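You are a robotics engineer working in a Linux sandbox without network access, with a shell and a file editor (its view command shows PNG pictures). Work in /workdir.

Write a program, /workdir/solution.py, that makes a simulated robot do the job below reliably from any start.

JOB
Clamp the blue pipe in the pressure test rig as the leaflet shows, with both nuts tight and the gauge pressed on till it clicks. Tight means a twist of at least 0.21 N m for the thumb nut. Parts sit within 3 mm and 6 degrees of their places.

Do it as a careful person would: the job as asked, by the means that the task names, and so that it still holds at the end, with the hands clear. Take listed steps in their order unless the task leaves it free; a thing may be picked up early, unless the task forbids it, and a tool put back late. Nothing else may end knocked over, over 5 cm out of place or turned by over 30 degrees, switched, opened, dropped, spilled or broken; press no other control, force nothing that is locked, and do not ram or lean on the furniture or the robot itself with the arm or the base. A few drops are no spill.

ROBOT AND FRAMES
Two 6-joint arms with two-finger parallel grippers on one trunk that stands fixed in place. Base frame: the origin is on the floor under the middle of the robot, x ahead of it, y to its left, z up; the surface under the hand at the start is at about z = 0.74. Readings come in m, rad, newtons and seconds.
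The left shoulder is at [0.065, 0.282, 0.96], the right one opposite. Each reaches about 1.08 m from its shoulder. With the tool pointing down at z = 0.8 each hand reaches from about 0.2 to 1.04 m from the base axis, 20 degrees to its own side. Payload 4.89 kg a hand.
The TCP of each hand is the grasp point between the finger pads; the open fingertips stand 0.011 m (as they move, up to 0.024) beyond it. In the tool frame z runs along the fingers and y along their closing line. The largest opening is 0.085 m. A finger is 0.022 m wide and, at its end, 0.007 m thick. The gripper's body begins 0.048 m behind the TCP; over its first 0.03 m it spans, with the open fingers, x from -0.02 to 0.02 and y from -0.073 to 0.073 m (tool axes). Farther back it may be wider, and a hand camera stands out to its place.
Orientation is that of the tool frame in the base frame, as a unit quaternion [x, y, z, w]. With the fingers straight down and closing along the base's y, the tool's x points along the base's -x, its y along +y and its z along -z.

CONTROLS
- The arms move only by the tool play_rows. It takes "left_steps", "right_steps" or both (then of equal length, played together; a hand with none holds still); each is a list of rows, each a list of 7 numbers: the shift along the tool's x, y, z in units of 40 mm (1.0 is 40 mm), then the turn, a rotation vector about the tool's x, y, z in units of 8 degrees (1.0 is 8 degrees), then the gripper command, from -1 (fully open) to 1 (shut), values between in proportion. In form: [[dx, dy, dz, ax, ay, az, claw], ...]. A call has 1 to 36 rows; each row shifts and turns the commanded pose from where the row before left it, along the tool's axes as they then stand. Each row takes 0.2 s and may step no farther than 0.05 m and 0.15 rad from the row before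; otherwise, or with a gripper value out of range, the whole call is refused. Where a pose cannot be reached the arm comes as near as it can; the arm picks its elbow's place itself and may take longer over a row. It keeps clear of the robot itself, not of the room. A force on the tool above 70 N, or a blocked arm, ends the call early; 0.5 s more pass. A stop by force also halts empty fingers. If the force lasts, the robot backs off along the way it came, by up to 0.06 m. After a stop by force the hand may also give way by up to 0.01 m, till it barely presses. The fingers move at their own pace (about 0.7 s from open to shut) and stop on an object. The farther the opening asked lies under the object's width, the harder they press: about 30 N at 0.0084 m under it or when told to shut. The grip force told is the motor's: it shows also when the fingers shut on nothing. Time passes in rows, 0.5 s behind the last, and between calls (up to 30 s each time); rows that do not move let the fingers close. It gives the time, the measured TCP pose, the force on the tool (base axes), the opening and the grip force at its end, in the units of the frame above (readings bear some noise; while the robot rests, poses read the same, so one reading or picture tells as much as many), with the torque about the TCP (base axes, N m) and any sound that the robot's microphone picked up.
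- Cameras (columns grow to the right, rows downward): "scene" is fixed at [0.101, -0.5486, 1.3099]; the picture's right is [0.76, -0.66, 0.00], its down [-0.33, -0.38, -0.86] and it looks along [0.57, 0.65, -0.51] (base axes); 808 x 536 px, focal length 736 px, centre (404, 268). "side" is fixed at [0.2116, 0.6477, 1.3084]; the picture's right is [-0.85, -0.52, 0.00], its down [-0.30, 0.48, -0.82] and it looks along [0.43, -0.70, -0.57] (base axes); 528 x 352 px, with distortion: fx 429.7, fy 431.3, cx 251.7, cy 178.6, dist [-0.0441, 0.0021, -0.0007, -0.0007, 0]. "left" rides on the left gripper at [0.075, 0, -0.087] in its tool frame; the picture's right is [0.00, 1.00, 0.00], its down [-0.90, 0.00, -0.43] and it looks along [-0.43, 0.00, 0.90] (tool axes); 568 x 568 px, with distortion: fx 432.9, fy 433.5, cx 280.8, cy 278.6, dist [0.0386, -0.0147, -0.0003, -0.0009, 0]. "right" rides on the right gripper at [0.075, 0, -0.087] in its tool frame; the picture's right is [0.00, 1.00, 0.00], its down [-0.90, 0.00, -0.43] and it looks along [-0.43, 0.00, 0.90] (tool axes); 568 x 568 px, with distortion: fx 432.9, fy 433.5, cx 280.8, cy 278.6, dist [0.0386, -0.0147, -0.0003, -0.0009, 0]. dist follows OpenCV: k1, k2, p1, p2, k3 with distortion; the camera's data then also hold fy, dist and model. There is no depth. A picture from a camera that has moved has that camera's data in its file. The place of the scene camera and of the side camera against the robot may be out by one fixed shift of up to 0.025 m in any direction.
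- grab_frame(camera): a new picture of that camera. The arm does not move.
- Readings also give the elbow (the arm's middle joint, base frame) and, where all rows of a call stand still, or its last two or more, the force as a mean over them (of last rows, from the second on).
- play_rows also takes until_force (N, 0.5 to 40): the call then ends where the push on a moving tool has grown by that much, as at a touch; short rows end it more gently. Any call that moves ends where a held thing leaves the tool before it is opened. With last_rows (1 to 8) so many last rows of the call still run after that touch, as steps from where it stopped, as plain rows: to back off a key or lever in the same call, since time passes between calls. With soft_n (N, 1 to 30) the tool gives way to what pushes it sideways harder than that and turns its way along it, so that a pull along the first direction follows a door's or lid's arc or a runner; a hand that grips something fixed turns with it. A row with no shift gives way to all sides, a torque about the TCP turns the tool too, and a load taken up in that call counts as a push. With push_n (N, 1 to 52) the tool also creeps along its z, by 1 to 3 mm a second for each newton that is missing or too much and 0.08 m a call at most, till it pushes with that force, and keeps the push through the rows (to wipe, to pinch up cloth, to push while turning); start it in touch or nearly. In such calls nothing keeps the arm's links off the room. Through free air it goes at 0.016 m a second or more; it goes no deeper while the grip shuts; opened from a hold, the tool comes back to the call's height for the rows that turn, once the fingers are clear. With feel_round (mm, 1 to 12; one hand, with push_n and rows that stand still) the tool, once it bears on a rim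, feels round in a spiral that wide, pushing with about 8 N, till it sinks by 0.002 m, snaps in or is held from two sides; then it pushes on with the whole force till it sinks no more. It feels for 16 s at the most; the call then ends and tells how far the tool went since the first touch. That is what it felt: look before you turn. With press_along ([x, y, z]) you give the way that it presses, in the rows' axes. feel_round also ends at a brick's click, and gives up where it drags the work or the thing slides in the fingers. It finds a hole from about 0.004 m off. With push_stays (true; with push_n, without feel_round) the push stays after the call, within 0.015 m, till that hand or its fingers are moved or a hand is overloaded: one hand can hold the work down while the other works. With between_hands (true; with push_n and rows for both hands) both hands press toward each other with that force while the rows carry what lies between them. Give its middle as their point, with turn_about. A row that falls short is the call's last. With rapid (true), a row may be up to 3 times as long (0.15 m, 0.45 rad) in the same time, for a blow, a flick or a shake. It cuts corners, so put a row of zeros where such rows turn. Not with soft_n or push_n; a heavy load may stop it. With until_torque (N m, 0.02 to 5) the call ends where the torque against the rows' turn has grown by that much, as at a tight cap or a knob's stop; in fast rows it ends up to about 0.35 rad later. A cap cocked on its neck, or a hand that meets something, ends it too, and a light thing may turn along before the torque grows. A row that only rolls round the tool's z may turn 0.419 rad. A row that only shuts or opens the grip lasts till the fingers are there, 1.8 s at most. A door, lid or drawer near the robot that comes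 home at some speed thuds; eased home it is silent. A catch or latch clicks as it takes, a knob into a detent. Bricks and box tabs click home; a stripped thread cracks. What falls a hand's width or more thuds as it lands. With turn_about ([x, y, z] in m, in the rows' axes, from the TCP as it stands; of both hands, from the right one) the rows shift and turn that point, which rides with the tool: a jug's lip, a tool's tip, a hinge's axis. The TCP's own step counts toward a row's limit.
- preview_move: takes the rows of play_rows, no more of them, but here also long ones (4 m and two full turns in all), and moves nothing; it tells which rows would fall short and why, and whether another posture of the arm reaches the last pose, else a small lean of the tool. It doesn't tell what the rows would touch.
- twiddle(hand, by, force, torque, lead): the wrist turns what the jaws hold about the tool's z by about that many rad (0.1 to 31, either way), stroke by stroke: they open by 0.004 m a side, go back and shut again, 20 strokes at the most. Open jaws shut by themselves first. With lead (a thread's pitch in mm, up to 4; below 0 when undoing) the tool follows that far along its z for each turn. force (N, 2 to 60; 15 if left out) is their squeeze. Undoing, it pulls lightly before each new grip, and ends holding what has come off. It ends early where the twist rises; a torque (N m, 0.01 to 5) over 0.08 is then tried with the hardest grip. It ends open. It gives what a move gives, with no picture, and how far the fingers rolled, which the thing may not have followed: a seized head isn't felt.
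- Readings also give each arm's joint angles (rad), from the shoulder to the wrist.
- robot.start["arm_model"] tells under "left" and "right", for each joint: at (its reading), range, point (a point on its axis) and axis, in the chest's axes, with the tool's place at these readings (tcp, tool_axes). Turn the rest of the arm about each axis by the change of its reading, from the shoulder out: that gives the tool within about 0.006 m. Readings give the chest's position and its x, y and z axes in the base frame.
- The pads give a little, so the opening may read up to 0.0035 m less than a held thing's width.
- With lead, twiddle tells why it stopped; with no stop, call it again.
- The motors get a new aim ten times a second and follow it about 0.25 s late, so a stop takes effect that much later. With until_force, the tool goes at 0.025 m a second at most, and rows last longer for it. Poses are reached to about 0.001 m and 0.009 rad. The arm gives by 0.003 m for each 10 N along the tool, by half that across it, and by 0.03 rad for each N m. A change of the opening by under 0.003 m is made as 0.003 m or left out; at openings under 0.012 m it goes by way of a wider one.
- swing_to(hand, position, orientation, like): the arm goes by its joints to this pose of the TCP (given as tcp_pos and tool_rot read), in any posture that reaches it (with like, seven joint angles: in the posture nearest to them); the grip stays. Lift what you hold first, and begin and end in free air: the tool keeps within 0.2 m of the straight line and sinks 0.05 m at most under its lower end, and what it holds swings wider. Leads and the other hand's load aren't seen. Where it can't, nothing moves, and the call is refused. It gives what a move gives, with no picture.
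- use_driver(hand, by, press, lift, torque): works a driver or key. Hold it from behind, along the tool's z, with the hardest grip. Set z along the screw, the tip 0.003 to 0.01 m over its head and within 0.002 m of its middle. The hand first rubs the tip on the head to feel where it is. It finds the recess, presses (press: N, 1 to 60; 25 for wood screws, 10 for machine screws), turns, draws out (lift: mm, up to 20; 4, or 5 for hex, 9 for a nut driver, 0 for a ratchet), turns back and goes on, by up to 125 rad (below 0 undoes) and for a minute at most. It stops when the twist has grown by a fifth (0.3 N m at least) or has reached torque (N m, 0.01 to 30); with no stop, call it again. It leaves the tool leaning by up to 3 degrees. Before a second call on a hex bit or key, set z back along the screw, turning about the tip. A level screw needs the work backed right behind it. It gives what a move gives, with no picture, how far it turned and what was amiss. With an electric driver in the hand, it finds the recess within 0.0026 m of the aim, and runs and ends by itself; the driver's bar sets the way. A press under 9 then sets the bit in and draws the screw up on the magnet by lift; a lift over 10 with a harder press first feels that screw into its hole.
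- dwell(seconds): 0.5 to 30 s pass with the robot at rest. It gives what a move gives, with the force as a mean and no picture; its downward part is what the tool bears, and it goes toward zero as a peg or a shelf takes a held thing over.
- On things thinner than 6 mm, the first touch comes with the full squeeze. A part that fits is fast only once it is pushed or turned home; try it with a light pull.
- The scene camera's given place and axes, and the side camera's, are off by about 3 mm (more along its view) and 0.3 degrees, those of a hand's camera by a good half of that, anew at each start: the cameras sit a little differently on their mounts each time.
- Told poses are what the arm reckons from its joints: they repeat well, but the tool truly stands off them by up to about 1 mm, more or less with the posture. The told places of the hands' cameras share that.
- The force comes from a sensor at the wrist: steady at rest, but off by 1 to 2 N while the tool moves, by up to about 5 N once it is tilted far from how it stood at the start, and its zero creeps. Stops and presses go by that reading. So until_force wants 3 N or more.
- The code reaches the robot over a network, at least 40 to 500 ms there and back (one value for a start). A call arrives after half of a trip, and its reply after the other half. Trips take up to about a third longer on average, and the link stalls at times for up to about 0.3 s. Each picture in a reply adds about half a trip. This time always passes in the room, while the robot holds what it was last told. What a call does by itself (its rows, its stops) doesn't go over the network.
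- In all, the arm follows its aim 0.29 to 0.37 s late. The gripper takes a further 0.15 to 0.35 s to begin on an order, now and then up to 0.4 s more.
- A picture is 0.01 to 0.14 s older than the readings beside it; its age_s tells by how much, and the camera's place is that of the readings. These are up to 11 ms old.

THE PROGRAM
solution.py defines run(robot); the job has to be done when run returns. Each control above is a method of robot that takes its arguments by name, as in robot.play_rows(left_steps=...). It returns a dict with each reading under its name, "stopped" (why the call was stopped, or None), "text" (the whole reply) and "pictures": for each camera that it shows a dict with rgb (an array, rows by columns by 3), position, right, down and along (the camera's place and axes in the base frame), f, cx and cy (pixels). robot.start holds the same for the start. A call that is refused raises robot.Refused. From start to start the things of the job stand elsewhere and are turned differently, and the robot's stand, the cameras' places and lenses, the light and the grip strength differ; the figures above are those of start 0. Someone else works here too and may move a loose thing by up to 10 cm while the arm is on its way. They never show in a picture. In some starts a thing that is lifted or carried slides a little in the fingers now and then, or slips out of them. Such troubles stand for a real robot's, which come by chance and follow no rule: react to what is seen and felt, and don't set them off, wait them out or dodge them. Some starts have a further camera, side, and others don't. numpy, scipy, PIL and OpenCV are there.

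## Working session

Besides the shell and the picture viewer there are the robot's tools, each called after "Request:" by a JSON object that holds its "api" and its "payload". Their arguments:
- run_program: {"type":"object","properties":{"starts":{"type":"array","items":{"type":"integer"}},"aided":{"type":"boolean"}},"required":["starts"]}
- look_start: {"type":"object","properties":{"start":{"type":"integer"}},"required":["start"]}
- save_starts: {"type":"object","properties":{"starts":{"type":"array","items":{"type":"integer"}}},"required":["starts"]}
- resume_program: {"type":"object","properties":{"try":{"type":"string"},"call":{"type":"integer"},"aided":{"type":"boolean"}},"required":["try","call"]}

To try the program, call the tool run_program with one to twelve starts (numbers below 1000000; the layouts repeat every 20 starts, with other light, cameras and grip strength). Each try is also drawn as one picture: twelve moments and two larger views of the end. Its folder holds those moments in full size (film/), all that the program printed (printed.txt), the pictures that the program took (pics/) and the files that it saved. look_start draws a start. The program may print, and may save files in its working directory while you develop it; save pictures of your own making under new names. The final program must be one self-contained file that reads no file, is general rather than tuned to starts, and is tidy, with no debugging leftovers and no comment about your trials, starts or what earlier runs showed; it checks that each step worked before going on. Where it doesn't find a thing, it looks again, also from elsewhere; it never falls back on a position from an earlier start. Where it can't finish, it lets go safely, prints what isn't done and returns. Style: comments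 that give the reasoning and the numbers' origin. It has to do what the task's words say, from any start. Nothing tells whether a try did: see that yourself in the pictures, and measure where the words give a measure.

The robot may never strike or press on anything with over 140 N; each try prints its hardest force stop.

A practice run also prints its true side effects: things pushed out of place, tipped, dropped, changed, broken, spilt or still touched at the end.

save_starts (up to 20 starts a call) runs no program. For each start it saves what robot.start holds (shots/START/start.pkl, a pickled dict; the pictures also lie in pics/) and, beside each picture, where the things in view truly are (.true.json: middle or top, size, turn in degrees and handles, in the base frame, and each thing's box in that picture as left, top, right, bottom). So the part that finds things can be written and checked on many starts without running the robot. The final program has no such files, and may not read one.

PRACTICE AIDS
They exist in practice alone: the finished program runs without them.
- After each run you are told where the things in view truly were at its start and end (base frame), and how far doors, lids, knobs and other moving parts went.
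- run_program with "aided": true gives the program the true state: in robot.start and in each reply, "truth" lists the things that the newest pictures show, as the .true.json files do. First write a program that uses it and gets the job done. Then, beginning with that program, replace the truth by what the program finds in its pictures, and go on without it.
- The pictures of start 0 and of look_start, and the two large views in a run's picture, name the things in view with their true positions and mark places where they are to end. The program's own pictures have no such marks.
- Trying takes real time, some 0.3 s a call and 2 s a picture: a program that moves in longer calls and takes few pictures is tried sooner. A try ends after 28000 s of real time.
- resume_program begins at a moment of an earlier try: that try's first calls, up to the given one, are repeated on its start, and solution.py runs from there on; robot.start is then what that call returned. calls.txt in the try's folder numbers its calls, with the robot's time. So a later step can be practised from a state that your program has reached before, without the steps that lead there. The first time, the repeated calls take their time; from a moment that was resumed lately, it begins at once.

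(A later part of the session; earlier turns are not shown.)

```bash
cd /workdir; cat src/d_hand.py src/z_debug.py; cat src/e_job_truth.py
```

```text
# The hand's frame here is the tool frame stood upright: z up the fingers, x away from the camera.
UPRIGHT = np.diag([-1.0, 1.0, -1.0])
WIDEST = 0.085


def clearance(frame, opening, points):
    """Least distance between the hand, coming down along its fingers, and these points."""
    half = opening / 2 / MM
    tip = -fingertip(opening) / MM
    x, y, z = carry(np.linalg.inv(frame), points).T / MM
    gaps = []
    for back, front, side, under in [(-11, 11, half + 8, tip), (-14, 14, half + 15, tip + 22),
                                     (-20, 20, half + 24, 20), (-20, 20, 63 + half / 4, 40),
                                     (28, 53, 16, 83), (-98, -62, 13, 82), (-62, -30, 6, 95)]:
        level = np.hypot(np.maximum(0, np.maximum(back - x, x - front)), np.maximum(0, abs(y) - side))
        gaps.append(np.hypot(level, np.maximum(0, under - z)))
    for radius, under in [(38, 85), (65, 195)]:
        gaps.append(np.hypot(np.maximum(0, np.hypot(x, y) - radius), np.maximum(0, under - z)))
    return np.min(gaps) * MM


class Hand:
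    """One arm, driven in poses of the base frame."""

    def __init__(self, robot, side):
        self.robot, self.side = robot, side
        self.sign = 1 if side == "left" else -1
        model = robot.start["arm_model"][side]
        self.shoulder = np.array(robot.start["chest position"]) + model["point"][0]
        self.reply = robot.start
        self.aim = self.measured()
        self.opening = min(WIDEST, self.read("grip_width"))
        self.sounds = []

    def read(self, name):
        return self.reply[f"{self.side}_{name}"]

    def measured(self):
        frame = pose(self.read("tcp_pos"))
        frame[:3, :3] = Rotation.from_quat(self.read("tool_rot")).as_matrix() @ UPRIGHT
        return frame

    def _wrist(self, frame):
        """The wrist's centre, 0.242 m up the tool, from the shoulder."""
        return frame[:3, 3] + 0.242 * frame[:3, 2] - self.shoulder

    def spare_reach(self, frame):
        """By the arm's model: 0.817 m of upper arm and forearm, then steps of 0.133 m aside and 0.1 m on."""
        x, y, z = self._wrist(frame)
        return 0.817 - np.hypot(np.sqrt(max(x * x + y * y - 0.133 ** 2, 0)) - 0.1, z)

    def heading(self, at):
        """Direction of the arm's plane when the hand is at this place: the wrist's neutral roll."""
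        x, y = at[:2] - self.shoulder[:2]
        return np.arctan2(y, x) + self.sign * np.arcsin(min(1, 0.133 / np.hypot(x, y)))

    def roll(self, frame):
        """How far the wrist is rolled from neutral; its joint ends at 3.05 rad either way."""
        return wrap(yaw_of(frame) - self.heading(frame[:3, 3]))

    def within_reach(self, frame, spare=0.012):
        """The pose, drawn towards the shoulder as far as the arm needs."""
        while self.spare_reach(frame) < spare:
            inward = -self._wrist(frame) * (1, 1, 0)
            frame = shifted(frame, 0.004 * inward / np.linalg.norm(inward))
        return frame

    def path(self, goal, step):
        """Poses from the aim to the goal; the roll goes round by neutral, never by the joint's end."""
        ends = (self.aim, goal)
        yaws = [self.heading(end[:3, 3]) + self.roll(end) for end in ends]
        first, last = (Rotation.from_matrix((pose(yaw=-yaw) @ end)[:3, :3]) for yaw, end in zip(yaws, ends))
        lean = (first.inv() * last).as_rotvec()
        way = goal[:3, 3] - self.aim[:3, 3]
        turn = abs(yaws[1] - yaws[0]) + np.linalg.norm(lean)
        count = max(1, int(np.ceil(max(np.linalg.norm(way) / step, turn / 0.14))))
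        poses = []
        for share in np.linspace(0, 1, count + 1):
            frame = pose(self.aim[:3, 3] + share * way, yaws[0] + share * (yaws[1] - yaws[0]))
            frame[:3, :3] = frame[:3, :3] @ (first * Rotation.from_rotvec(share * lean)).as_matrix()
            poses.append(frame)
        return poses

    def _play(self, rows, **options):
        claw = float(np.clip(1 - 2 * self.opening / WIDEST, -1, 1))
        rows = [[float(value) for value in row] + [claw] for row in rows]
        self.take(self.robot.play_rows(**{f"{self.side}_steps": rows}, **options))

    def take(self, reply):
        self.reply = reply
        self.sounds += [line for line in reply["text"].split("\n") if line.startswith("heard")]
        LOG(self)

    def move(self, goal, step=0.04, rest=0, **options):
        """Go straight to a pose, `step` m a row, with `rest` still rows after. Tells whether it got there."""
        poses = self.path(goal, step)
        rows = []
        for before, after in zip(poses, poses[1:]):
            change = np.linalg.inv(before) @ after
            turn = Rotation.from_matrix(change[:3, :3]).as_rotvec(degrees=True)
            rows.append([*(UPRIGHT @ change[:3, 3] / 0.04), *(UPRIGHT @ turn / 8)])
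        rows += [[0] * 6] * rest
        for first in range(0, len(rows), 36):
            self._play(rows[first:first + 36], **options)
            if self.reply["stopped"] or "out of reach" in self.reply["text"]:
                self._note_stop(poses)
                return False
        self.aim = self.measured() if "push_n" in options else goal
        return True

    def _note_stop(self, poses):
        """After a touch the robot's aim stays on the line, as far as the tool got; else it is where the tool is."""
        now = self.measured()
        start, way = poses[0][:3, 3], poses[-1][:3, 3] - poses[0][:3, 3]
        if "on the row's line" in self.reply["text"] and np.allclose(poses[0][:3, :3], poses[-1][:3, :3], atol=0.002):
            now = shifted(poses[0], way * ((now[:3, 3] - start) @ way) / (way @ way))
        self.aim = now

    def settle(self, goal):
        """Come down to a pose in free air closely. Joint friction leaves up to 1 mm; most of
        that is taken out on the last 4 mm down, in which the joints keep their way of turning."""
        for rise in (4, 2, 0):
            self.move(shifted(goal, (0, 0, rise * MM)), step=0.015)
            now = self.measured()
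            error = now[:3, 3] - self.aim[:3, 3]
            print('   settle', rise, (error / MM).round(1), np.degrees(Rotation.from_matrix(now[:3, :3] @ self.aim[:3, :3].T).as_rotvec()).round(1))
            if rise and np.hypot(*error[:2]) > 0.4 * MM:
                self.aim = shifted(self.aim, 0.7 * error)

    def grip(self, opening):
        self.opening = opening
        self._play([[0] * 6])
        return self.read("grip_width")

    def force(self):
        """The force on the tool, as a mean over three still rows."""
        self._play([[0] * 6] * 3)
        return np.array(self.read("mean force"))

    def twiddle(self, **options):
        self.take(self.robot.twiddle(hand=self.side, **options))
        self.aim, self.opening = self.measured(), self.read("grip_width")
        return self.reply

    def picture(self, tag=''):
        self.shot = self.robot.grab_frame(camera=self.side)
        SAVE(self, tag)
        return self.shot["pictures"][self.side]


import pickle, sys, time
SNAPS = []
JOB = [None]
def LOG(hand):
    r = hand.reply; h = hand.side
    if h + '_tcp_pos' not in r or r.get('pictures'): return
    m = hand.measured()
    extra = [l[:150] for l in r['text'].split('\n') if not l.startswith(('t:', 'left_', 'right_', 'chest', 'left joints', 'right joints'))]
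    f = sys._getframe(1); names = []
    while f and len(names) < 3:
        if f.f_code.co_name not in ('take', '_play'): names.append(f.f_code.co_name)
        f = f.f_back
    print(f"      {r['t']:6.1f} {h[0]} {'<'.join(names)} {m[:3,3].round(4)} yaw {np.degrees(yaw_of(m)):.0f} tilt {np.degrees(np.arccos(min(1,m[2,2]))):.1f} F {r[h+'_force']} Tz {r[h+'_wrist_torque'][2]} w {r[h+'_grip_width']} {r[h+'_finger_force']}", *extra)
def SAVE(hand, tag):
    r = hand.shot; job = JOB[0]
    n = len(SNAPS)
    d = dict(n=n, tag=tag, side=hand.side, pic=r['pictures'][hand.side], truth=r.get('truth'), frame=hand.measured(), opening=hand.opening,
             last={k: v for k, v in hand.reply.items() if k not in ('pictures', 'truth')},
             things={k: (t.kind, t.frame.copy()) for k, t in job.things.items()}, placed=list(job.placed),
             held=getattr(hand, 'held', None) and (hand.held[0], hand.held[1].copy()), mount=getattr(hand, 'mount', None))
    SNAPS.append(tag)
    pickle.dump(d, open(f's{n:03d}_{tag.replace(" ", "_")}.pkl', 'wb'))
    print(f'   picture {n} {tag}')

import builtins
_LOGF = []
def print(*a):
    if not _LOGF: _LOGF.append(open('log.txt', 'w'))
    builtins.print(*a, file=_LOGF[0], flush=True)
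def SAY(*a):
    print(*a); builtins.print(*a)
NAMES = {'pipe test base': 'base', 'seal ring': 'ring', 'water pipe': 'pipe', 'end plug': 'plug', 'clamp bar': 'bar', 'thumb nut': 'nut',
         'pressure gauge': 'gauge', 'gauge holder': 'holder', 'leaflet': 'leaflet', 'pellet jar': 'jar', 'retain box': 'box'}
#        TCP over foot, opening to come down with, opening asked, width held, foot when seated, foot at entry, push
PARTS = dict(ring=(24.5, 75, 47, 46, 18, 46, 10), pipe=(100, 75, 0, 48.5, 28, 46, 12), plug=(53.5, 40, 0, 9.6, 124, 138, 10),
             bar=(26, 60, 0, 36, 148, 180, 8), nut=(28.5, 55, 0, 27.5, 167, 180, 5), gauge=(49, 75, 0, 49.5, 162, 176, 8))
TOP = TABLE + 0.18
THREAD = False
VARIANTS = dict(zip([544,667,356,627,631,488,492,401,683,461,512,465,658,640,614,466,638,664,687,651], 'ABCABCABCABCABCABCAB'))


class Failed(Exception):
    pass


class Job:
    def __init__(self, robot):
        self.robot = robot
        self.hands = [Hand(robot, 'left'), Hand(robot, 'right')]
        self.things = {}
        self.placed = []
        self.known = set()
        self.tilt = {}
        JOB[0] = self

    def look(self, hand, tag):
        hand.picture(tag)
        seen = []
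        for t in hand.shot['truth']:
            kind = NAMES.get(t['name'])
            if not kind: continue
            frame = pose(t['centre'][:2] + [t['foot_top_z'][0]], np.radians(t['yaw']))
            name = kind
            if kind == 'nut':
                olds = [n for n in self.things if n.startswith('nut') and n not in seen]
                name = min(olds, key=lambda n: apart(self.things[n].frame, frame), default=None)
                count = sum(n.startswith('nut') for n in self.things)
                if count < 2 and (name is None or apart(self.things[name].frame, frame) > 0.02): name = f'nut {count + 1}'
                held = getattr(hand, 'held', None)
                if held and held[0].startswith('nut') and apart(hand.measured(), frame) < 0.03 and held[0] not in seen and frame[2, 3] > 0.76: name = held[0]
            seen.append(name)
            if name in self.things and apart(self.things[name].frame, frame) > 0.002 and not (getattr(hand, 'held', None) and hand.held[0] == name):
                print('   MOVED', name, self.things[name].frame[:3, 3].round(3), '->', t['centre'], t['tilt'], t['foot_top_z'])
            self.things[name] = Thing(kind, frame); self.tilt[name] = t['tilt']
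        return seen

    def obstacles(self, but):
        return np.vstack([t.points() for n, t in self.things.items() if n != but])

    def travel(self, hand, goal, hang=0.025, step=0.04):
        z = (TABLE + 0.212 if 'gauge' in self.placed else TOP) + 0.02 + hang
        if hand.aim[2, 3] < z - 0.002: hand.move(hand.within_reach(at_height(hand.aim, z)), step)
        hand.move(hand.within_reach(at_height(goal, max(z, goal[2, 3]))), step)
        if goal[2, 3] < z: hand.move(hand.within_reach(goal), step)

    def park(self, hand):
        goal = pose((0.45, hand.sign * 0.52, 1.08))
        if apart(hand.aim, goal) > 0.01: self.travel(hand, goal)

    def use(self, hand):
        self.park(self.hands[hand is self.hands[0]])

    def survey(self):
        for hand in self.hands:
            self.use(hand)
            for x, y, z in [(0.38, 0.22, 1.10), (0.56, 0.22, 1.10), (0.72, 0.22, 1.06)]:
                self.travel(hand, pose((x, hand.sign * y, z)))
                self.look(hand, 'survey')

    def study_rig(self, hand):
        if hand.side in self.known: return
        self.known.add(hand.side)
        base = self.things['base'].frame
        for turn, z in [(-1.9, 1.0), (0, 0.97), (1.9, 1.0)]:
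            self.travel(hand, pose((*base[:2, 3], z), hand.heading(base[:3, 3]) + turn))
            self.look(hand, 'rig')

    def grasp(self, hand, name):
        thing = self.things[name]
        lift, opening = PARTS[thing.kind][0] * MM, PARTS[thing.kind][1] * MM
        points = self.obstacles(name)
        at = thing.frame[:3, 3] + (0, 0, lift)
        yaws = yaw_of(thing.frame) + np.array([0, np.pi]) if thing.kind == 'bar' else hand.heading(at) + np.radians(np.arange(-150, 151, 15))
        best = (-np.inf, None)
        for yaw in yaws:
            for lean in np.radians([0, 6, 12, 18]):
                frame = shifted(pose(at, yaw, -lean), (0, 0, 0.011 * np.sin(lean)) - np.array([np.cos(yaw), np.sin(yaw), 0]) * 0.018 * np.sin(lean))
                if name == 'ring' and self.variant == 'C': frame = frame @ pose((0, 0.0218, 0))
                if hand.spare_reach(frame) < 0.015 or abs(hand.roll(frame)) > 2.8: continue
                score = min(clearance(frame, opening, points), 0.02) - 0.002 * abs(hand.roll(frame)) - 0.05 * lean
                if score > best[0]: best = (score, frame)
                break
        return best

    def seat(self, name):
        base = self.things['base'].frame
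        kind = self.things[name].kind
        along = 0.047 * (1 if name == 'nut 1' else -1) if kind == 'nut' else 0
        return base @ pose((along, 0, PARTS[kind][4] * MM))

    def choose(self, name):
        def merit(hand):
            spare = hand.spare_reach(at_height(self.seat(name), 1.04 if name == 'pipe' else 1.0))
            part = hand.spare_reach(at_height(self.things[name].frame, 0.9))
            return min(spare - 0.02, part + 0.03, 0.1) + 0.02 * (hand.side in self.known)
        return max(self.hands, key=merit)

    def pick(self, hand, name):
        kind = self.things[name].kind
        lift, opening, asked, width = (v * MM for v in PARTS[kind][:4])
        for attempt in range(5):
            if 10 < self.tilt[name] < 170 or self.tilt[name] > 10 and name not in ('ring', 'pipe', 'bar'): raise Failed(f'{name} lies at {self.tilt[name]}')
            score, grasp = self.grasp(hand, name)
            print('  grasp', name, hand.side, round(score, 4))
            if grasp is None: raise Failed(f'{name} out of reach')
            before = self.things[name].frame
            self.travel(hand, at_height(grasp, 0.98))
            hand.grip(opening)
            self.look(hand, f'high {name}')
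            if apart(before, self.things[name].frame) > 0.006: continue
            rise = self.things[name].height - lift + 0.024 + 0.025
            hand.move(hand.within_reach(grasp @ pose((0, 0, rise))))
            self.look(hand, f'low {name}')
            if apart(before, self.things[name].frame) > 0.006: continue
            grasp = shifted(grasp, self.things[name].frame[:3, 3] - before[:3, 3])
            before = self.things[name].frame
            hand.move(grasp @ pose((0, 0, rise - 0.012)))
            if not hand.move(grasp, step=0.005, until_force=5): continue
            self.look(hand, f'round {name}')
            if apart(before, self.things[name].frame) > 0.004: continue
            got = hand.grip(asked)
            if abs(got - width) > (0.006 if name == 'ring' else 0.003):
                hand.grip(opening); continue
            self.look(hand, f'shut {name}')
            part = pose(self.things[name].frame[:3, 3], yaw_of(hand.aim))
            hand.held = (name, np.linalg.inv(hand.aim) @ part)
            hand.held[1][1, 3] = -0.0218 if name == 'ring' and self.variant == 'C' else 0
            return
        raise Failed(f'cannot pick {name}')

    def check_held(self, hand, tag):
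        name, held = hand.held
        self.look(hand, f'{tag} {name}')
        now = np.linalg.inv(hand.measured()) @ self.things[name].frame
        print('   HELD', name, tag, 'change', ((now[:3, 3] - held[:3, 3]) / MM).round(1), 'tilt', self.tilt[name], 'w', hand.read('grip_width'))
        if np.linalg.norm(now[:3, 3] - held[:3, 3]) > 0.03 or hand.read('grip_width') < 0.003:
            SAY('DROPPED', name, tag)
            hand.held = None
            return False
        if np.linalg.norm(now[:3, 3] - held[:3, 3]) > 0.0018:
            SAY('SLID', name, tag, ((now[:3, 3] - held[:3, 3]) / MM).round(1), self.tilt[name])
            held[[0, 2], 3] = now[[0, 2], 3]
        return True

    def lower(self, hand, goal, force):
        """Go down to a pose, giving way to side forces. Tells how far above it the hand stays."""
        zero = hand.force()
        for attempt in range(8):
            before = hand.measured()[2, 3]
            if hand.move(at_height(hand.aim, goal[2, 3] - 0.006), step=0.002, until_force=force): break
            left = hand.measured()[2, 3] - goal[2, 3]
            if left < 0.0015 or (attempt and before - hand.measured()[2, 3] < 0.0004): break
            side = (hand.force() - zero) * (1, 1, 0)
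            hand.move(shifted(hand.aim, np.clip(side * 0.2 * MM, -MM, MM)))
        return hand.measured()[2, 3] - goal[2, 3]

    def put_on(self, hand):
        name, held = hand.held
        kind = self.things[name].kind
        _, opening, _, width, seated, entry, push = PARTS[kind]
        hang = -held[2, 3]
        base = self.things['base'].frame
        turns = (0, 180) if kind == 'bar' else (40, -40, 140, -140)
        seat = self.seat(name)
        yaw = min(yaw_of(base) + np.radians(turns), key=lambda y: abs(wrap(y - hand.heading(seat[:3, 3]))))
        if name == 'ring' and self.variant == 'C':
            def merit(y):
                f = pose(seat[:3, 3], y) @ np.linalg.inv(held)
                return min(0.012, clearance(f, 0.02, self.obstacles(name)) if 0 else clearance(f, 0.02, np.array([p for p in self.obstacles(name) if p[2] > 0.79]))) - 0.002 * abs(hand.roll(f))
            yaw = max(np.radians(np.arange(0, 360, 10)), key=merit); print('  merit', merit(yaw), np.degrees(wrap(yaw - yaw_of(base))))
        def tool(foot): return pose((*self.seat(name)[:2, 3], TABLE + foot * MM), yaw) @ np.linalg.inv(hand.held[1])
        hand.move(hand.within_reach(at_height(hand.aim, TOP + 0.02 + hang)), 0.025)
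        if not self.check_held(hand, 'lifted'): return False
        self.travel(hand, tool(205), hang, 0.025)
        if not self.check_held(hand, 'over'): return False
        for attempt in range(3):
            hand.settle(tool(entry + 22))
            if not self.check_held(hand, 'near'): return False
            hand.settle(tool(entry + 5))
            left = self.lower(hand, tool(seated), push)
            print('  left over the seat', name, round(left / MM, 1))
            if not self.check_held(hand, 'down'): return False
            if left < (0.012 if kind == 'ring' else 0.003): break
        else:
            hand.settle(tool(entry + 2))
            hand.move(hand.aim, rest=3, push_n=10, feel_round=3)
            left = self.lower(hand, tool(seated), push)
            print('  FELT left over the seat', name, round(left / MM, 1))
            if left > 0.004: raise Failed(f'{name} does not go on')
        if name == 'ring' and self.variant == 'A':
            hand.grip(0.048)
            hand.move(tool(41), step=0.002, until_force=8)
            hand.grip(0.053)
            hand.move(tool(21), step=0.003, until_force=10)
        hand.grip(0.066 if name == 'ring' and self.variant != 'C' else width * MM + 0.014)
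        hand.held = None
        self.placed.append(name)
        if kind == 'ring':
            self.look(hand, 'let ring')
            SAY('ring let go', [(t['tilt'], t['foot_top_z']) for t in hand.shot['truth'] if t['name'] == 'seal ring'])
            yaw = min(yaw_of(base) + np.radians(turns), key=lambda y: abs(wrap(y - hand.heading(seat[:3, 3]))))
            for other in (0, 1):
                frame = pose(seat[:3, 3], yaw if not other else 2 * yaw_of(base) - yaw)
                if abs(hand.roll(frame)) > 2.8: frame = frame @ pose(yaw=np.pi)
                if other or self.variant == 'C': self.travel(hand, at_height(frame, TABLE + 0.085))
                else: hand.move(at_height(frame, TABLE + 0.085))
                hand.grip(0.044)
                hand.move(at_height(frame, TABLE + 0.028 + fingertip(0.044) - 0.004), step=0.003, until_force=10)
                print('  fingertips over the plate', round((hand.measured()[2, 3] - fingertip(0.044) - TABLE - 0.018) / MM, 1))
                hand.move(at_height(frame, TABLE + 0.11))
                hand.grip(0.06)
                self.look(hand, 'pressed ring')
                SAY('ring pressed', [(t['tilt'], t['foot_top_z']) for t in hand.shot['truth'] if t['name'] == 'seal ring'])
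        if kind == 'nut' and THREAD:
            for _ in range(3): hand.twiddle(by=12, force=15, torque=0.07, lead=1.25)
        if kind == 'gauge':
            top = TABLE + 0.212 + fingertip(0.036)
            frame = pose((*seat[:2, 3], top + 0.008), yaw)
            hand.move(frame); hand.grip(0.036)
            hand.move(at_height(frame, top - 0.01), step=0.002, until_force=5)
            for _ in range(12):
                hand.move(shifted(hand.aim, (0, 0, -0.002)), rest=2)
                if hand.sounds and 'snap' in hand.sounds[-1] or hand.read('force')[2] > 36: break
            print('  sounds', hand.sounds)
        hand.move(hand.within_reach(at_height(hand.aim, max(0.97, hand.aim[2, 3] + 0.04))))
        self.look(hand, f'done {name}')
        print('  DONE', name, (self.things[name].frame[:3, 3] - self.seat(name)[:3, 3]).round(4), self.tilt[name])
        return True

    def run(self):
        self.survey()
        self.variant = VARIANTS[int(round(self.things['base'].frame[0, 3] * 1000))]
        SAY('variant', self.variant)
        PARTS['ring'] = (28.4, 22, 0, 8, 42, 46, 6) if self.variant == 'C' else (24, 75, 40, 40, 46, 46, 4)
        for name in ['ring', 'pipe', 'plug', 'bar', 'nut 1', 'nut 2', 'gauge']:
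            for attempt in range(4):
                hand = self.choose(name)
                print('STEP', name, hand.side)
                self.use(hand)
                self.study_rig(hand)
                self.pick(hand, name)
                if self.put_on(hand): break
                hand.grip(WIDEST)
                self.travel(hand, at_height(hand.aim, 1.08))
                self.look(hand, 'lost')
                self.survey()
            else:
                raise Failed(f'{name} keeps falling')
        for hand in self.hands: self.park(hand)


def run(robot):
    try:
        Job(robot).run()
        SAY('ALL DONE', time.process_time())
    except Failed as why:
        SAY('FAILED', why)
```

```bash
cd /workdir; cat dev/v0.py; cat dev/mock.py; cat tmp/t13.py; cat tmp/t11.py; ls runs/015_start0 | head -120
```

```text
import sys, pickle, glob, time, numpy as np, cv2
np.set_printoptions(precision=2, suppress=True, linewidth=200)
for f in ['a_geometry', 'b_shapes', 'c_vision']:
    exec(compile(open(f'/workdir/src/{f}.py').read(), f, 'exec'))
NAMES = {'pipe test base': 'base', 'seal ring': 'ring', 'water pipe': 'pipe', 'end plug': 'plug', 'clamp bar': 'bar', 'thumb nut': 'nut',
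         'pressure gauge': 'gauge', 'gauge holder': 'holder', 'leaflet': 'leaflet', 'pellet jar': 'jar', 'retain box': 'box'}
def load(f): return pickle.load(open(f, 'rb'))
def truths(d):
    return [(NAMES[t['name']], pose(t['centre'][:2] + [t['foot_top_z'][0]], np.radians(t['yaw'])), t) for t in d['truth'] if t['name'] in NAMES]
NOMINAL = np.eye(4); NOMINAL[:3, :3] = np.c_[(0, 1, 0), (.9026, 0, .4305), (.4305, 0, -.9026)]; NOMINAL[:3, 3] = (-.075, 0, .087)
NOMINAL[:3, :3] = Rotation.from_matrix(NOMINAL[:3, :3]).as_matrix()
class H:
    def __init__(s): s.mount = NOMINAL.copy()
def told(p):
    C = np.eye(4); C[:3, :3] = Rotation.from_matrix(np.c_[p['right'], p['down'], p['along']]).as_matrix(); C[:3, 3] = p['position']; return C
def view(d, hand, use_told=False):
    frame = told(d['pic']) @ np.linalg.inv(NOMINAL) if use_told else d['frame']
    return View(d['pic'], hand, frame, d['last'][d['side'] + '_grip_width'])
def files(s, pat='*', run='015'): return sorted(glob.glob(f'/workdir/runs/{run}_start{s}/s[0-9]*_{pat}.pkl'))
def draw(v, things, others=(), span=3, scale=2, crop=None, gamma=.7):
    im = (255 * np.clip(v.rgb / 1.5, 0, 1) ** gamma).astype('uint8')
    im = cv2.resize(im, None, fx=scale, fy=scale, interpolation=cv2.INTER_CUBIC); P = []
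    for t in things:
        local, n, found, sure = v.edges(t, [o for o in list(others) + list(things) if o is not t], span)
        px = v.project(carry(t.frame, local))[0]; P.append(px)
        for a, b, s in zip(px, found, sure):
            ok = s > .3 and np.linalg.norm(a - b) < 1.5
            cv2.circle(im, tuple(np.round(((a + .5) * scale - .5) * 16).astype(int)), 16, (0, 255, 0) if ok else (255, 0, 255), -1, cv2.LINE_AA, 4)
    if crop:
        c = v.project(carry(things[0].frame, np.array([0, 0, things[0].solids[-1].high / 2])))[0] * scale
        im = cv2.getRectSubPix(im, (crop, crop), tuple(map(float, c)))
    return im
def sheet(ims, cols, out='/workdir/tmp/a.png'):
    ims = list(ims)
    while len(ims) % cols: ims.append(ims[0] * 0)
    cv2.imwrite(out, np.vstack([np.hstack(ims[i:i + cols]) for i in range(0, len(ims), cols)])[:, :, ::-1])
def label(im, text): cv2.putText(im, text, (2, 12), 0, 0.42, (255, 255, 0)); return im
def calibrated(s, run='015'):
    """Hands with mounts fitted on the pads and the rig; the rig's pose by hand."""
    hands, bases = {}, {}
    rigs = [load(f) for f in files(s, 'rig', run)]
    for side in ('left', 'right'):
        h = hands[side] = H()
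        for d in [d for d in map(load, files(s, 'survey', run)[:6]) if d['side'] == side][:1]:
            v = view(d, h); v.fingers = [Solid(ANY, 24, 60, (20, 30), (0, sg * 60)) for sg in (-1, 1)]
            fit(Thing('pads', v.frame), [v], [], FIXED, (24, 12, 6, 3, 3), freedom((2, 2, 2)))
        ds = [d for d in rigs if d['side'] == side][:3]
        if ds:
            things = [Thing(k_, F) for k_, F, t in truths(ds[0]) if k_ in SHAPES]
            base = [t for t in things if t.kind == 'base'][0]; others = [t for t in things if t is not base]
            h.before = h.mount.copy(); h.views = [view(d, h) for d in ds]; h.others = others; h.true = base
            bases[side] = fit(base, h.views, others, spans=(8, 4, 3, 3), mounting=freedom((.05, .05, .05), (.2, .2, .2)))
    return hands, bases
"""Kinematic stand-in for the robot, to catch crashes before a real try (truth mode)."""
import sys, pickle, json, glob, runpy, os, numpy as np
from scipy.spatial.transform import Rotation as Rot
class Mock:
    class Refused(Exception): pass
    def __init__(s, n):
        s.start = pickle.load(open(f'/workdir/shots/{n}/start.pkl', 'rb')); d = {}
        for f in glob.glob(f'/workdir/shots/{n}/pics/*.true.json'):
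            for t in json.load(open(f))['things']: d[(t['name'], tuple(t['centre']))] = t
        s.things = list(d.values()); s.t = 0
        s.p = {h: np.array(s.start[h + '_tcp_pos']) for h in ('left', 'right')}
        s.R = {h: Rot.from_quat(s.start[h + '_tool_rot']) for h in s.p}; s.w = dict(left=.085, right=.085); s.held = dict(left=None, right=None)
    def reply(s):
        r = dict(stopped=None, text='', t=s.t)
        for h in s.p:
            r.update({h + '_tcp_pos': s.p[h].round(4).tolist(), h + '_tool_rot': s.R[h].as_quat().tolist(), h + '_force': [0, 0, 0], h + '_mean force': [0, 0, 0], h + '_wrist_torque': [0, 0, 0], h + '_grip_width': s.w[h], h + '_finger_force': 0})
        return r
    def play_rows(s, left_steps=None, right_steps=None, **kw):
        h, rows = ('left', left_steps) if left_steps else ('right', right_steps)
        assert 1 <= len(rows) <= 36
        for r in rows:
            assert np.linalg.norm(r[:3]) * .04 <= .05 and np.radians(np.linalg.norm(r[3:6]) * 8) <= .15, r
            s.p[h] = s.p[h] + s.R[h].apply(np.array(r[:3]) * .04); s.R[h] = s.R[h] * Rot.from_rotvec(np.radians(r[3:6]) * 8)
            w = (1 - r[6]) / 2 * .085
            near = [t for t in s.things if np.hypot(*(t['centre'][:2] - s.p[h][:2])) < .025 and abs(s.p[h][2] - t['foot_top_z'][1]) < .025 and t['foot_top_z'][0] < .745]
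            if s.held[h] and w > s.w[h] + .002: s.held[h] = None
            elif near and not s.held[h] and w < .041 and w < s.w[h] - .002:
                t = near[0]; s.held[h] = (t, s.R[h].inv().apply(np.r_[t['centre'][:2], t['foot_top_z'][0]] - s.p[h]))
                s.w[h] = {'seal ring': max(w, .008), 'water pipe': .0485, 'end plug': .0096, 'clamp bar': .036, 'thumb nut': .0275}.get(t['name'], .0495)
            if s.held[h]:
                t, o = s.held[h]; q = s.p[h] + s.R[h].apply(o); t['centre'] = q.tolist(); t['foot_top_z'] = [q[2], q[2] + t['size'][2]]
            else: s.w[h] = w
        s.t += 1 + .2 * len(rows)
        return s.reply()
    def dwell(s, **k): pass
    def grab_frame(s, camera): return dict(pictures={camera: {}}, truth=s.things)
os.makedirs('/workdir/tmp/mock', exist_ok=True); os.chdir('/workdir/tmp/mock')
for n in sys.argv[1:]: runpy.run_path('/workdir/solution.py')['run'](Mock(int(n)))
exec(open('/workdir/dev/v0.py').read())
import collections
E = collections.defaultdict(list)
SEAT = dict(ring=18, pipe=28, plug=124, bar=148, nut=167, gauge=160)
for s in range(12):
    hands, bases = calibrated(s)
    for f in files(s):
        d = load(f); tag = d['tag'].split()
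        if tag[0] not in sys.argv: continue
        kind = tag[1]; v = view(d, hands[d['side']]); T = [(Thing(k, F), t) for k, F, t in truths(d) if k in SHAPES and k != 'leaflet']
        t, tr = min([a for a in T if a[0].kind == kind], key=lambda a: apart(a[0].frame, v.frame), default=(None, None))
        if t is None: continue
        others = [a[0] for a in T if a[0] is not t]; D = np.linalg.inv(v.frame)
        if tag[0] == 'done':
            b = bases[d['side']]; others = [b] + [o for o in others if o.kind != 'base']
            st = t.at(pose((*t.frame[:2, 3] + (.001, -.001), TABLE + SEAT[kind] * MM), yaw_of(t.frame)))
            t2 = fit(st, [v], others, freedom((3, 3, 3), (3, 3, 3)), (10, 6, 3)); q = quality(t2, v, others)
        else:
            if kind == 'ring' and abs(d['held'][1][1, 3]) < .01: continue
            t2, q = in_fingers(Thing(kind, v.frame @ d['held'][1]), v, others)
        h = np.array([0, 0, SKINS[kind][:, 2].max() / 2])
        e = np.r_[(carry(D, carry(t2.frame, h)) - carry(D, np.array(tr['centre']))) / MM, np.degrees((D @ t2.frame)[:2, 2]), q]
        if tr['tilt'] > 2 or q < .55 or np.abs(e[:3]).max() > 2.5: print(s, d['n'], d['tag'], e, 'tilt', tr['tilt'], 'w', d['last'][d['side'] + '_grip_width'])
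        else: E[kind, tag[0] if tag[0] == 'done' else 'held'].append(e)
for k in sorted(E): print(k, len(E[k]), np.median(E[k], 0), np.std(E[k], 0), np.min(E[k], 0)[-1].round(2))
exec(open('/workdir/dev/v0.py').read())
def middle(t): return carry(t.frame, np.array([0, 0, SKINS[t.kind][:, 2].max() / 2]))
ims = []
for s in map(int, sys.argv[2:]):
    hands, bases = calibrated(s, '016')
    ds = [load(f) for f in files(s, '*', '016')]
    vs = [view(d, hands[d['side']]) for d in ds[:6]]
    known = []
    for kind in ['base', 'leaflet', 'bar', 'pipe', 'gauge', 'holder', 'ring', 'plug', 'nut', 'nut']:
        t, q = find(kind, vs, known)
        if q < .45: print(s, 'weak', kind, q)
        if q > .3: known.append(t)
    for i, d in enumerate(ds):
        if not d['tag'].startswith('lost'): continue
        name = d['tag'][5:]; kind = name.split()[0]
        was = [e for e in ds[:i] if e['tag'] == 'shut ' + name][-1]['frame']
        old = min([t for t in known if t.kind == kind], key=lambda t: apart(t.frame, was)); known.remove(old)
        group = [e for e in ds[i + 1:i + 3] if e['tag'] == 'fallen ' + name]
        t0 = time.time(); v0 = view(d, hands[d['side']]); t1, q1 = find(kind, [v0], known, True)
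        views = [view(e, hands[e['side']]) for e in group] or [v0]
        t2, q2 = find(kind, views, known, True)
        def rep(t, q):
            if t is None: return 'NONE'
            tr = min([tr for e in [d] + group for k, F, tr in truths(e) if k == kind], key=lambda tr: np.linalg.norm(tr['centre'] - middle(t)), default=None)
            return f"q {q:.2f} tilt {np.degrees(tilt_of(t.frame)):3.0f}/{tr['tilt']:3d} err {np.linalg.norm(tr['centre'] - middle(t)) / MM:5.1f}" if tr else f'q {q:.2f} no truth'
        if kind in ('nut', 'plug', 'ring'): print(s, f'{name:6}', rep(t1, q1), '|', rep(t2, q2), f'{time.time() - t0:.0f}s', *[' '.join(map(str, map(float, b))) + ';' for b in BEST], flush=True)
        if t2:
            if tilt_of(t2.frame) > .1 or q2 < .6: ims.append(label(draw(views[0], [t2], known, crop=300), f'{s} {name} {q2:.2f}'))
            known.append(t2)
sheet(ims, 6, sys.argv[1])
calls.txt
film
film.png
log.txt
pics
printed.txt
s000_survey.pkl
s001_survey.pkl
s002_survey.pkl
s003_survey.pkl
s004_survey.pkl
s005_survey.pkl
s006_rig.pkl
s007_rig.pkl
s008_rig.pkl
s009_high_ring.pkl
s010_low_ring.pkl
s011_round_ring.pkl
s012_shut_ring.pkl
s013_lifted_ring.pkl
s014_over_ring.pkl
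s015_near_ring.pkl
s016_down_ring.pkl
s017_let_ring.pkl
s018_pressed_ring.pkl
s019_pressed_ring.pkl
s020_done_ring.pkl
s021_high_pipe.pkl
s022_low_pipe.pkl
s023_round_pipe.pkl
s024_shut_pipe.pkl
s025_lifted_pipe.pkl
s026_over_pipe.pkl
s027_near_pipe.pkl
s028_down_pipe.pkl
s029_done_pipe.pkl
s030_high_plug.pkl
s031_low_plug.pkl
s032_round_plug.pkl
s033_shut_plug.pkl
s034_lifted_plug.pkl
s035_over_plug.pkl
s036_near_plug.pkl
s037_down_plug.pkl
s038_done_plug.pkl
s039_high_bar.pkl
s040_low_bar.pkl
s041_round_bar.pkl
s042_shut_bar.pkl
s043_lifted_bar.pkl
s044_over_bar.pkl
s045_near_bar.pkl
s046_down_bar.pkl
s047_done_bar.pkl
s048_high_nut_1.pkl
s049_low_nut_1.pkl
s050_round_nut_1.pkl
s051_shut_nut_1.pkl
s052_lifted_nut_1.pkl
s053_over_nut_1.pkl
s054_near_nut_1.pkl
s055_down_nut_1.pkl
s056_done_nut_1.pkl
s057_high_nut_2.pkl
s058_low_nut_2.pkl
s059_round_nut_2.pkl
s060_shut_nut_2.pkl
s061_lifted_nut_2.pkl
s062_over_nut_2.pkl
s063_near_nut_2.pkl
s064_down_nut_2.pkl
s065_done_nut_2.pkl
s066_rig.pkl
s067_rig.pkl
s068_rig.pkl
s069_high_gauge.pkl
s070_low_gauge.pkl
s071_round_gauge.pkl
s072_shut_gauge.pkl
s073_lifted_gauge.pkl
s074_lost.pkl
s075_survey.pkl
s076_survey.pkl
s077_survey.pkl
s078_survey.pkl
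s079_survey.pkl
s080_survey.pkl
solution.py
```

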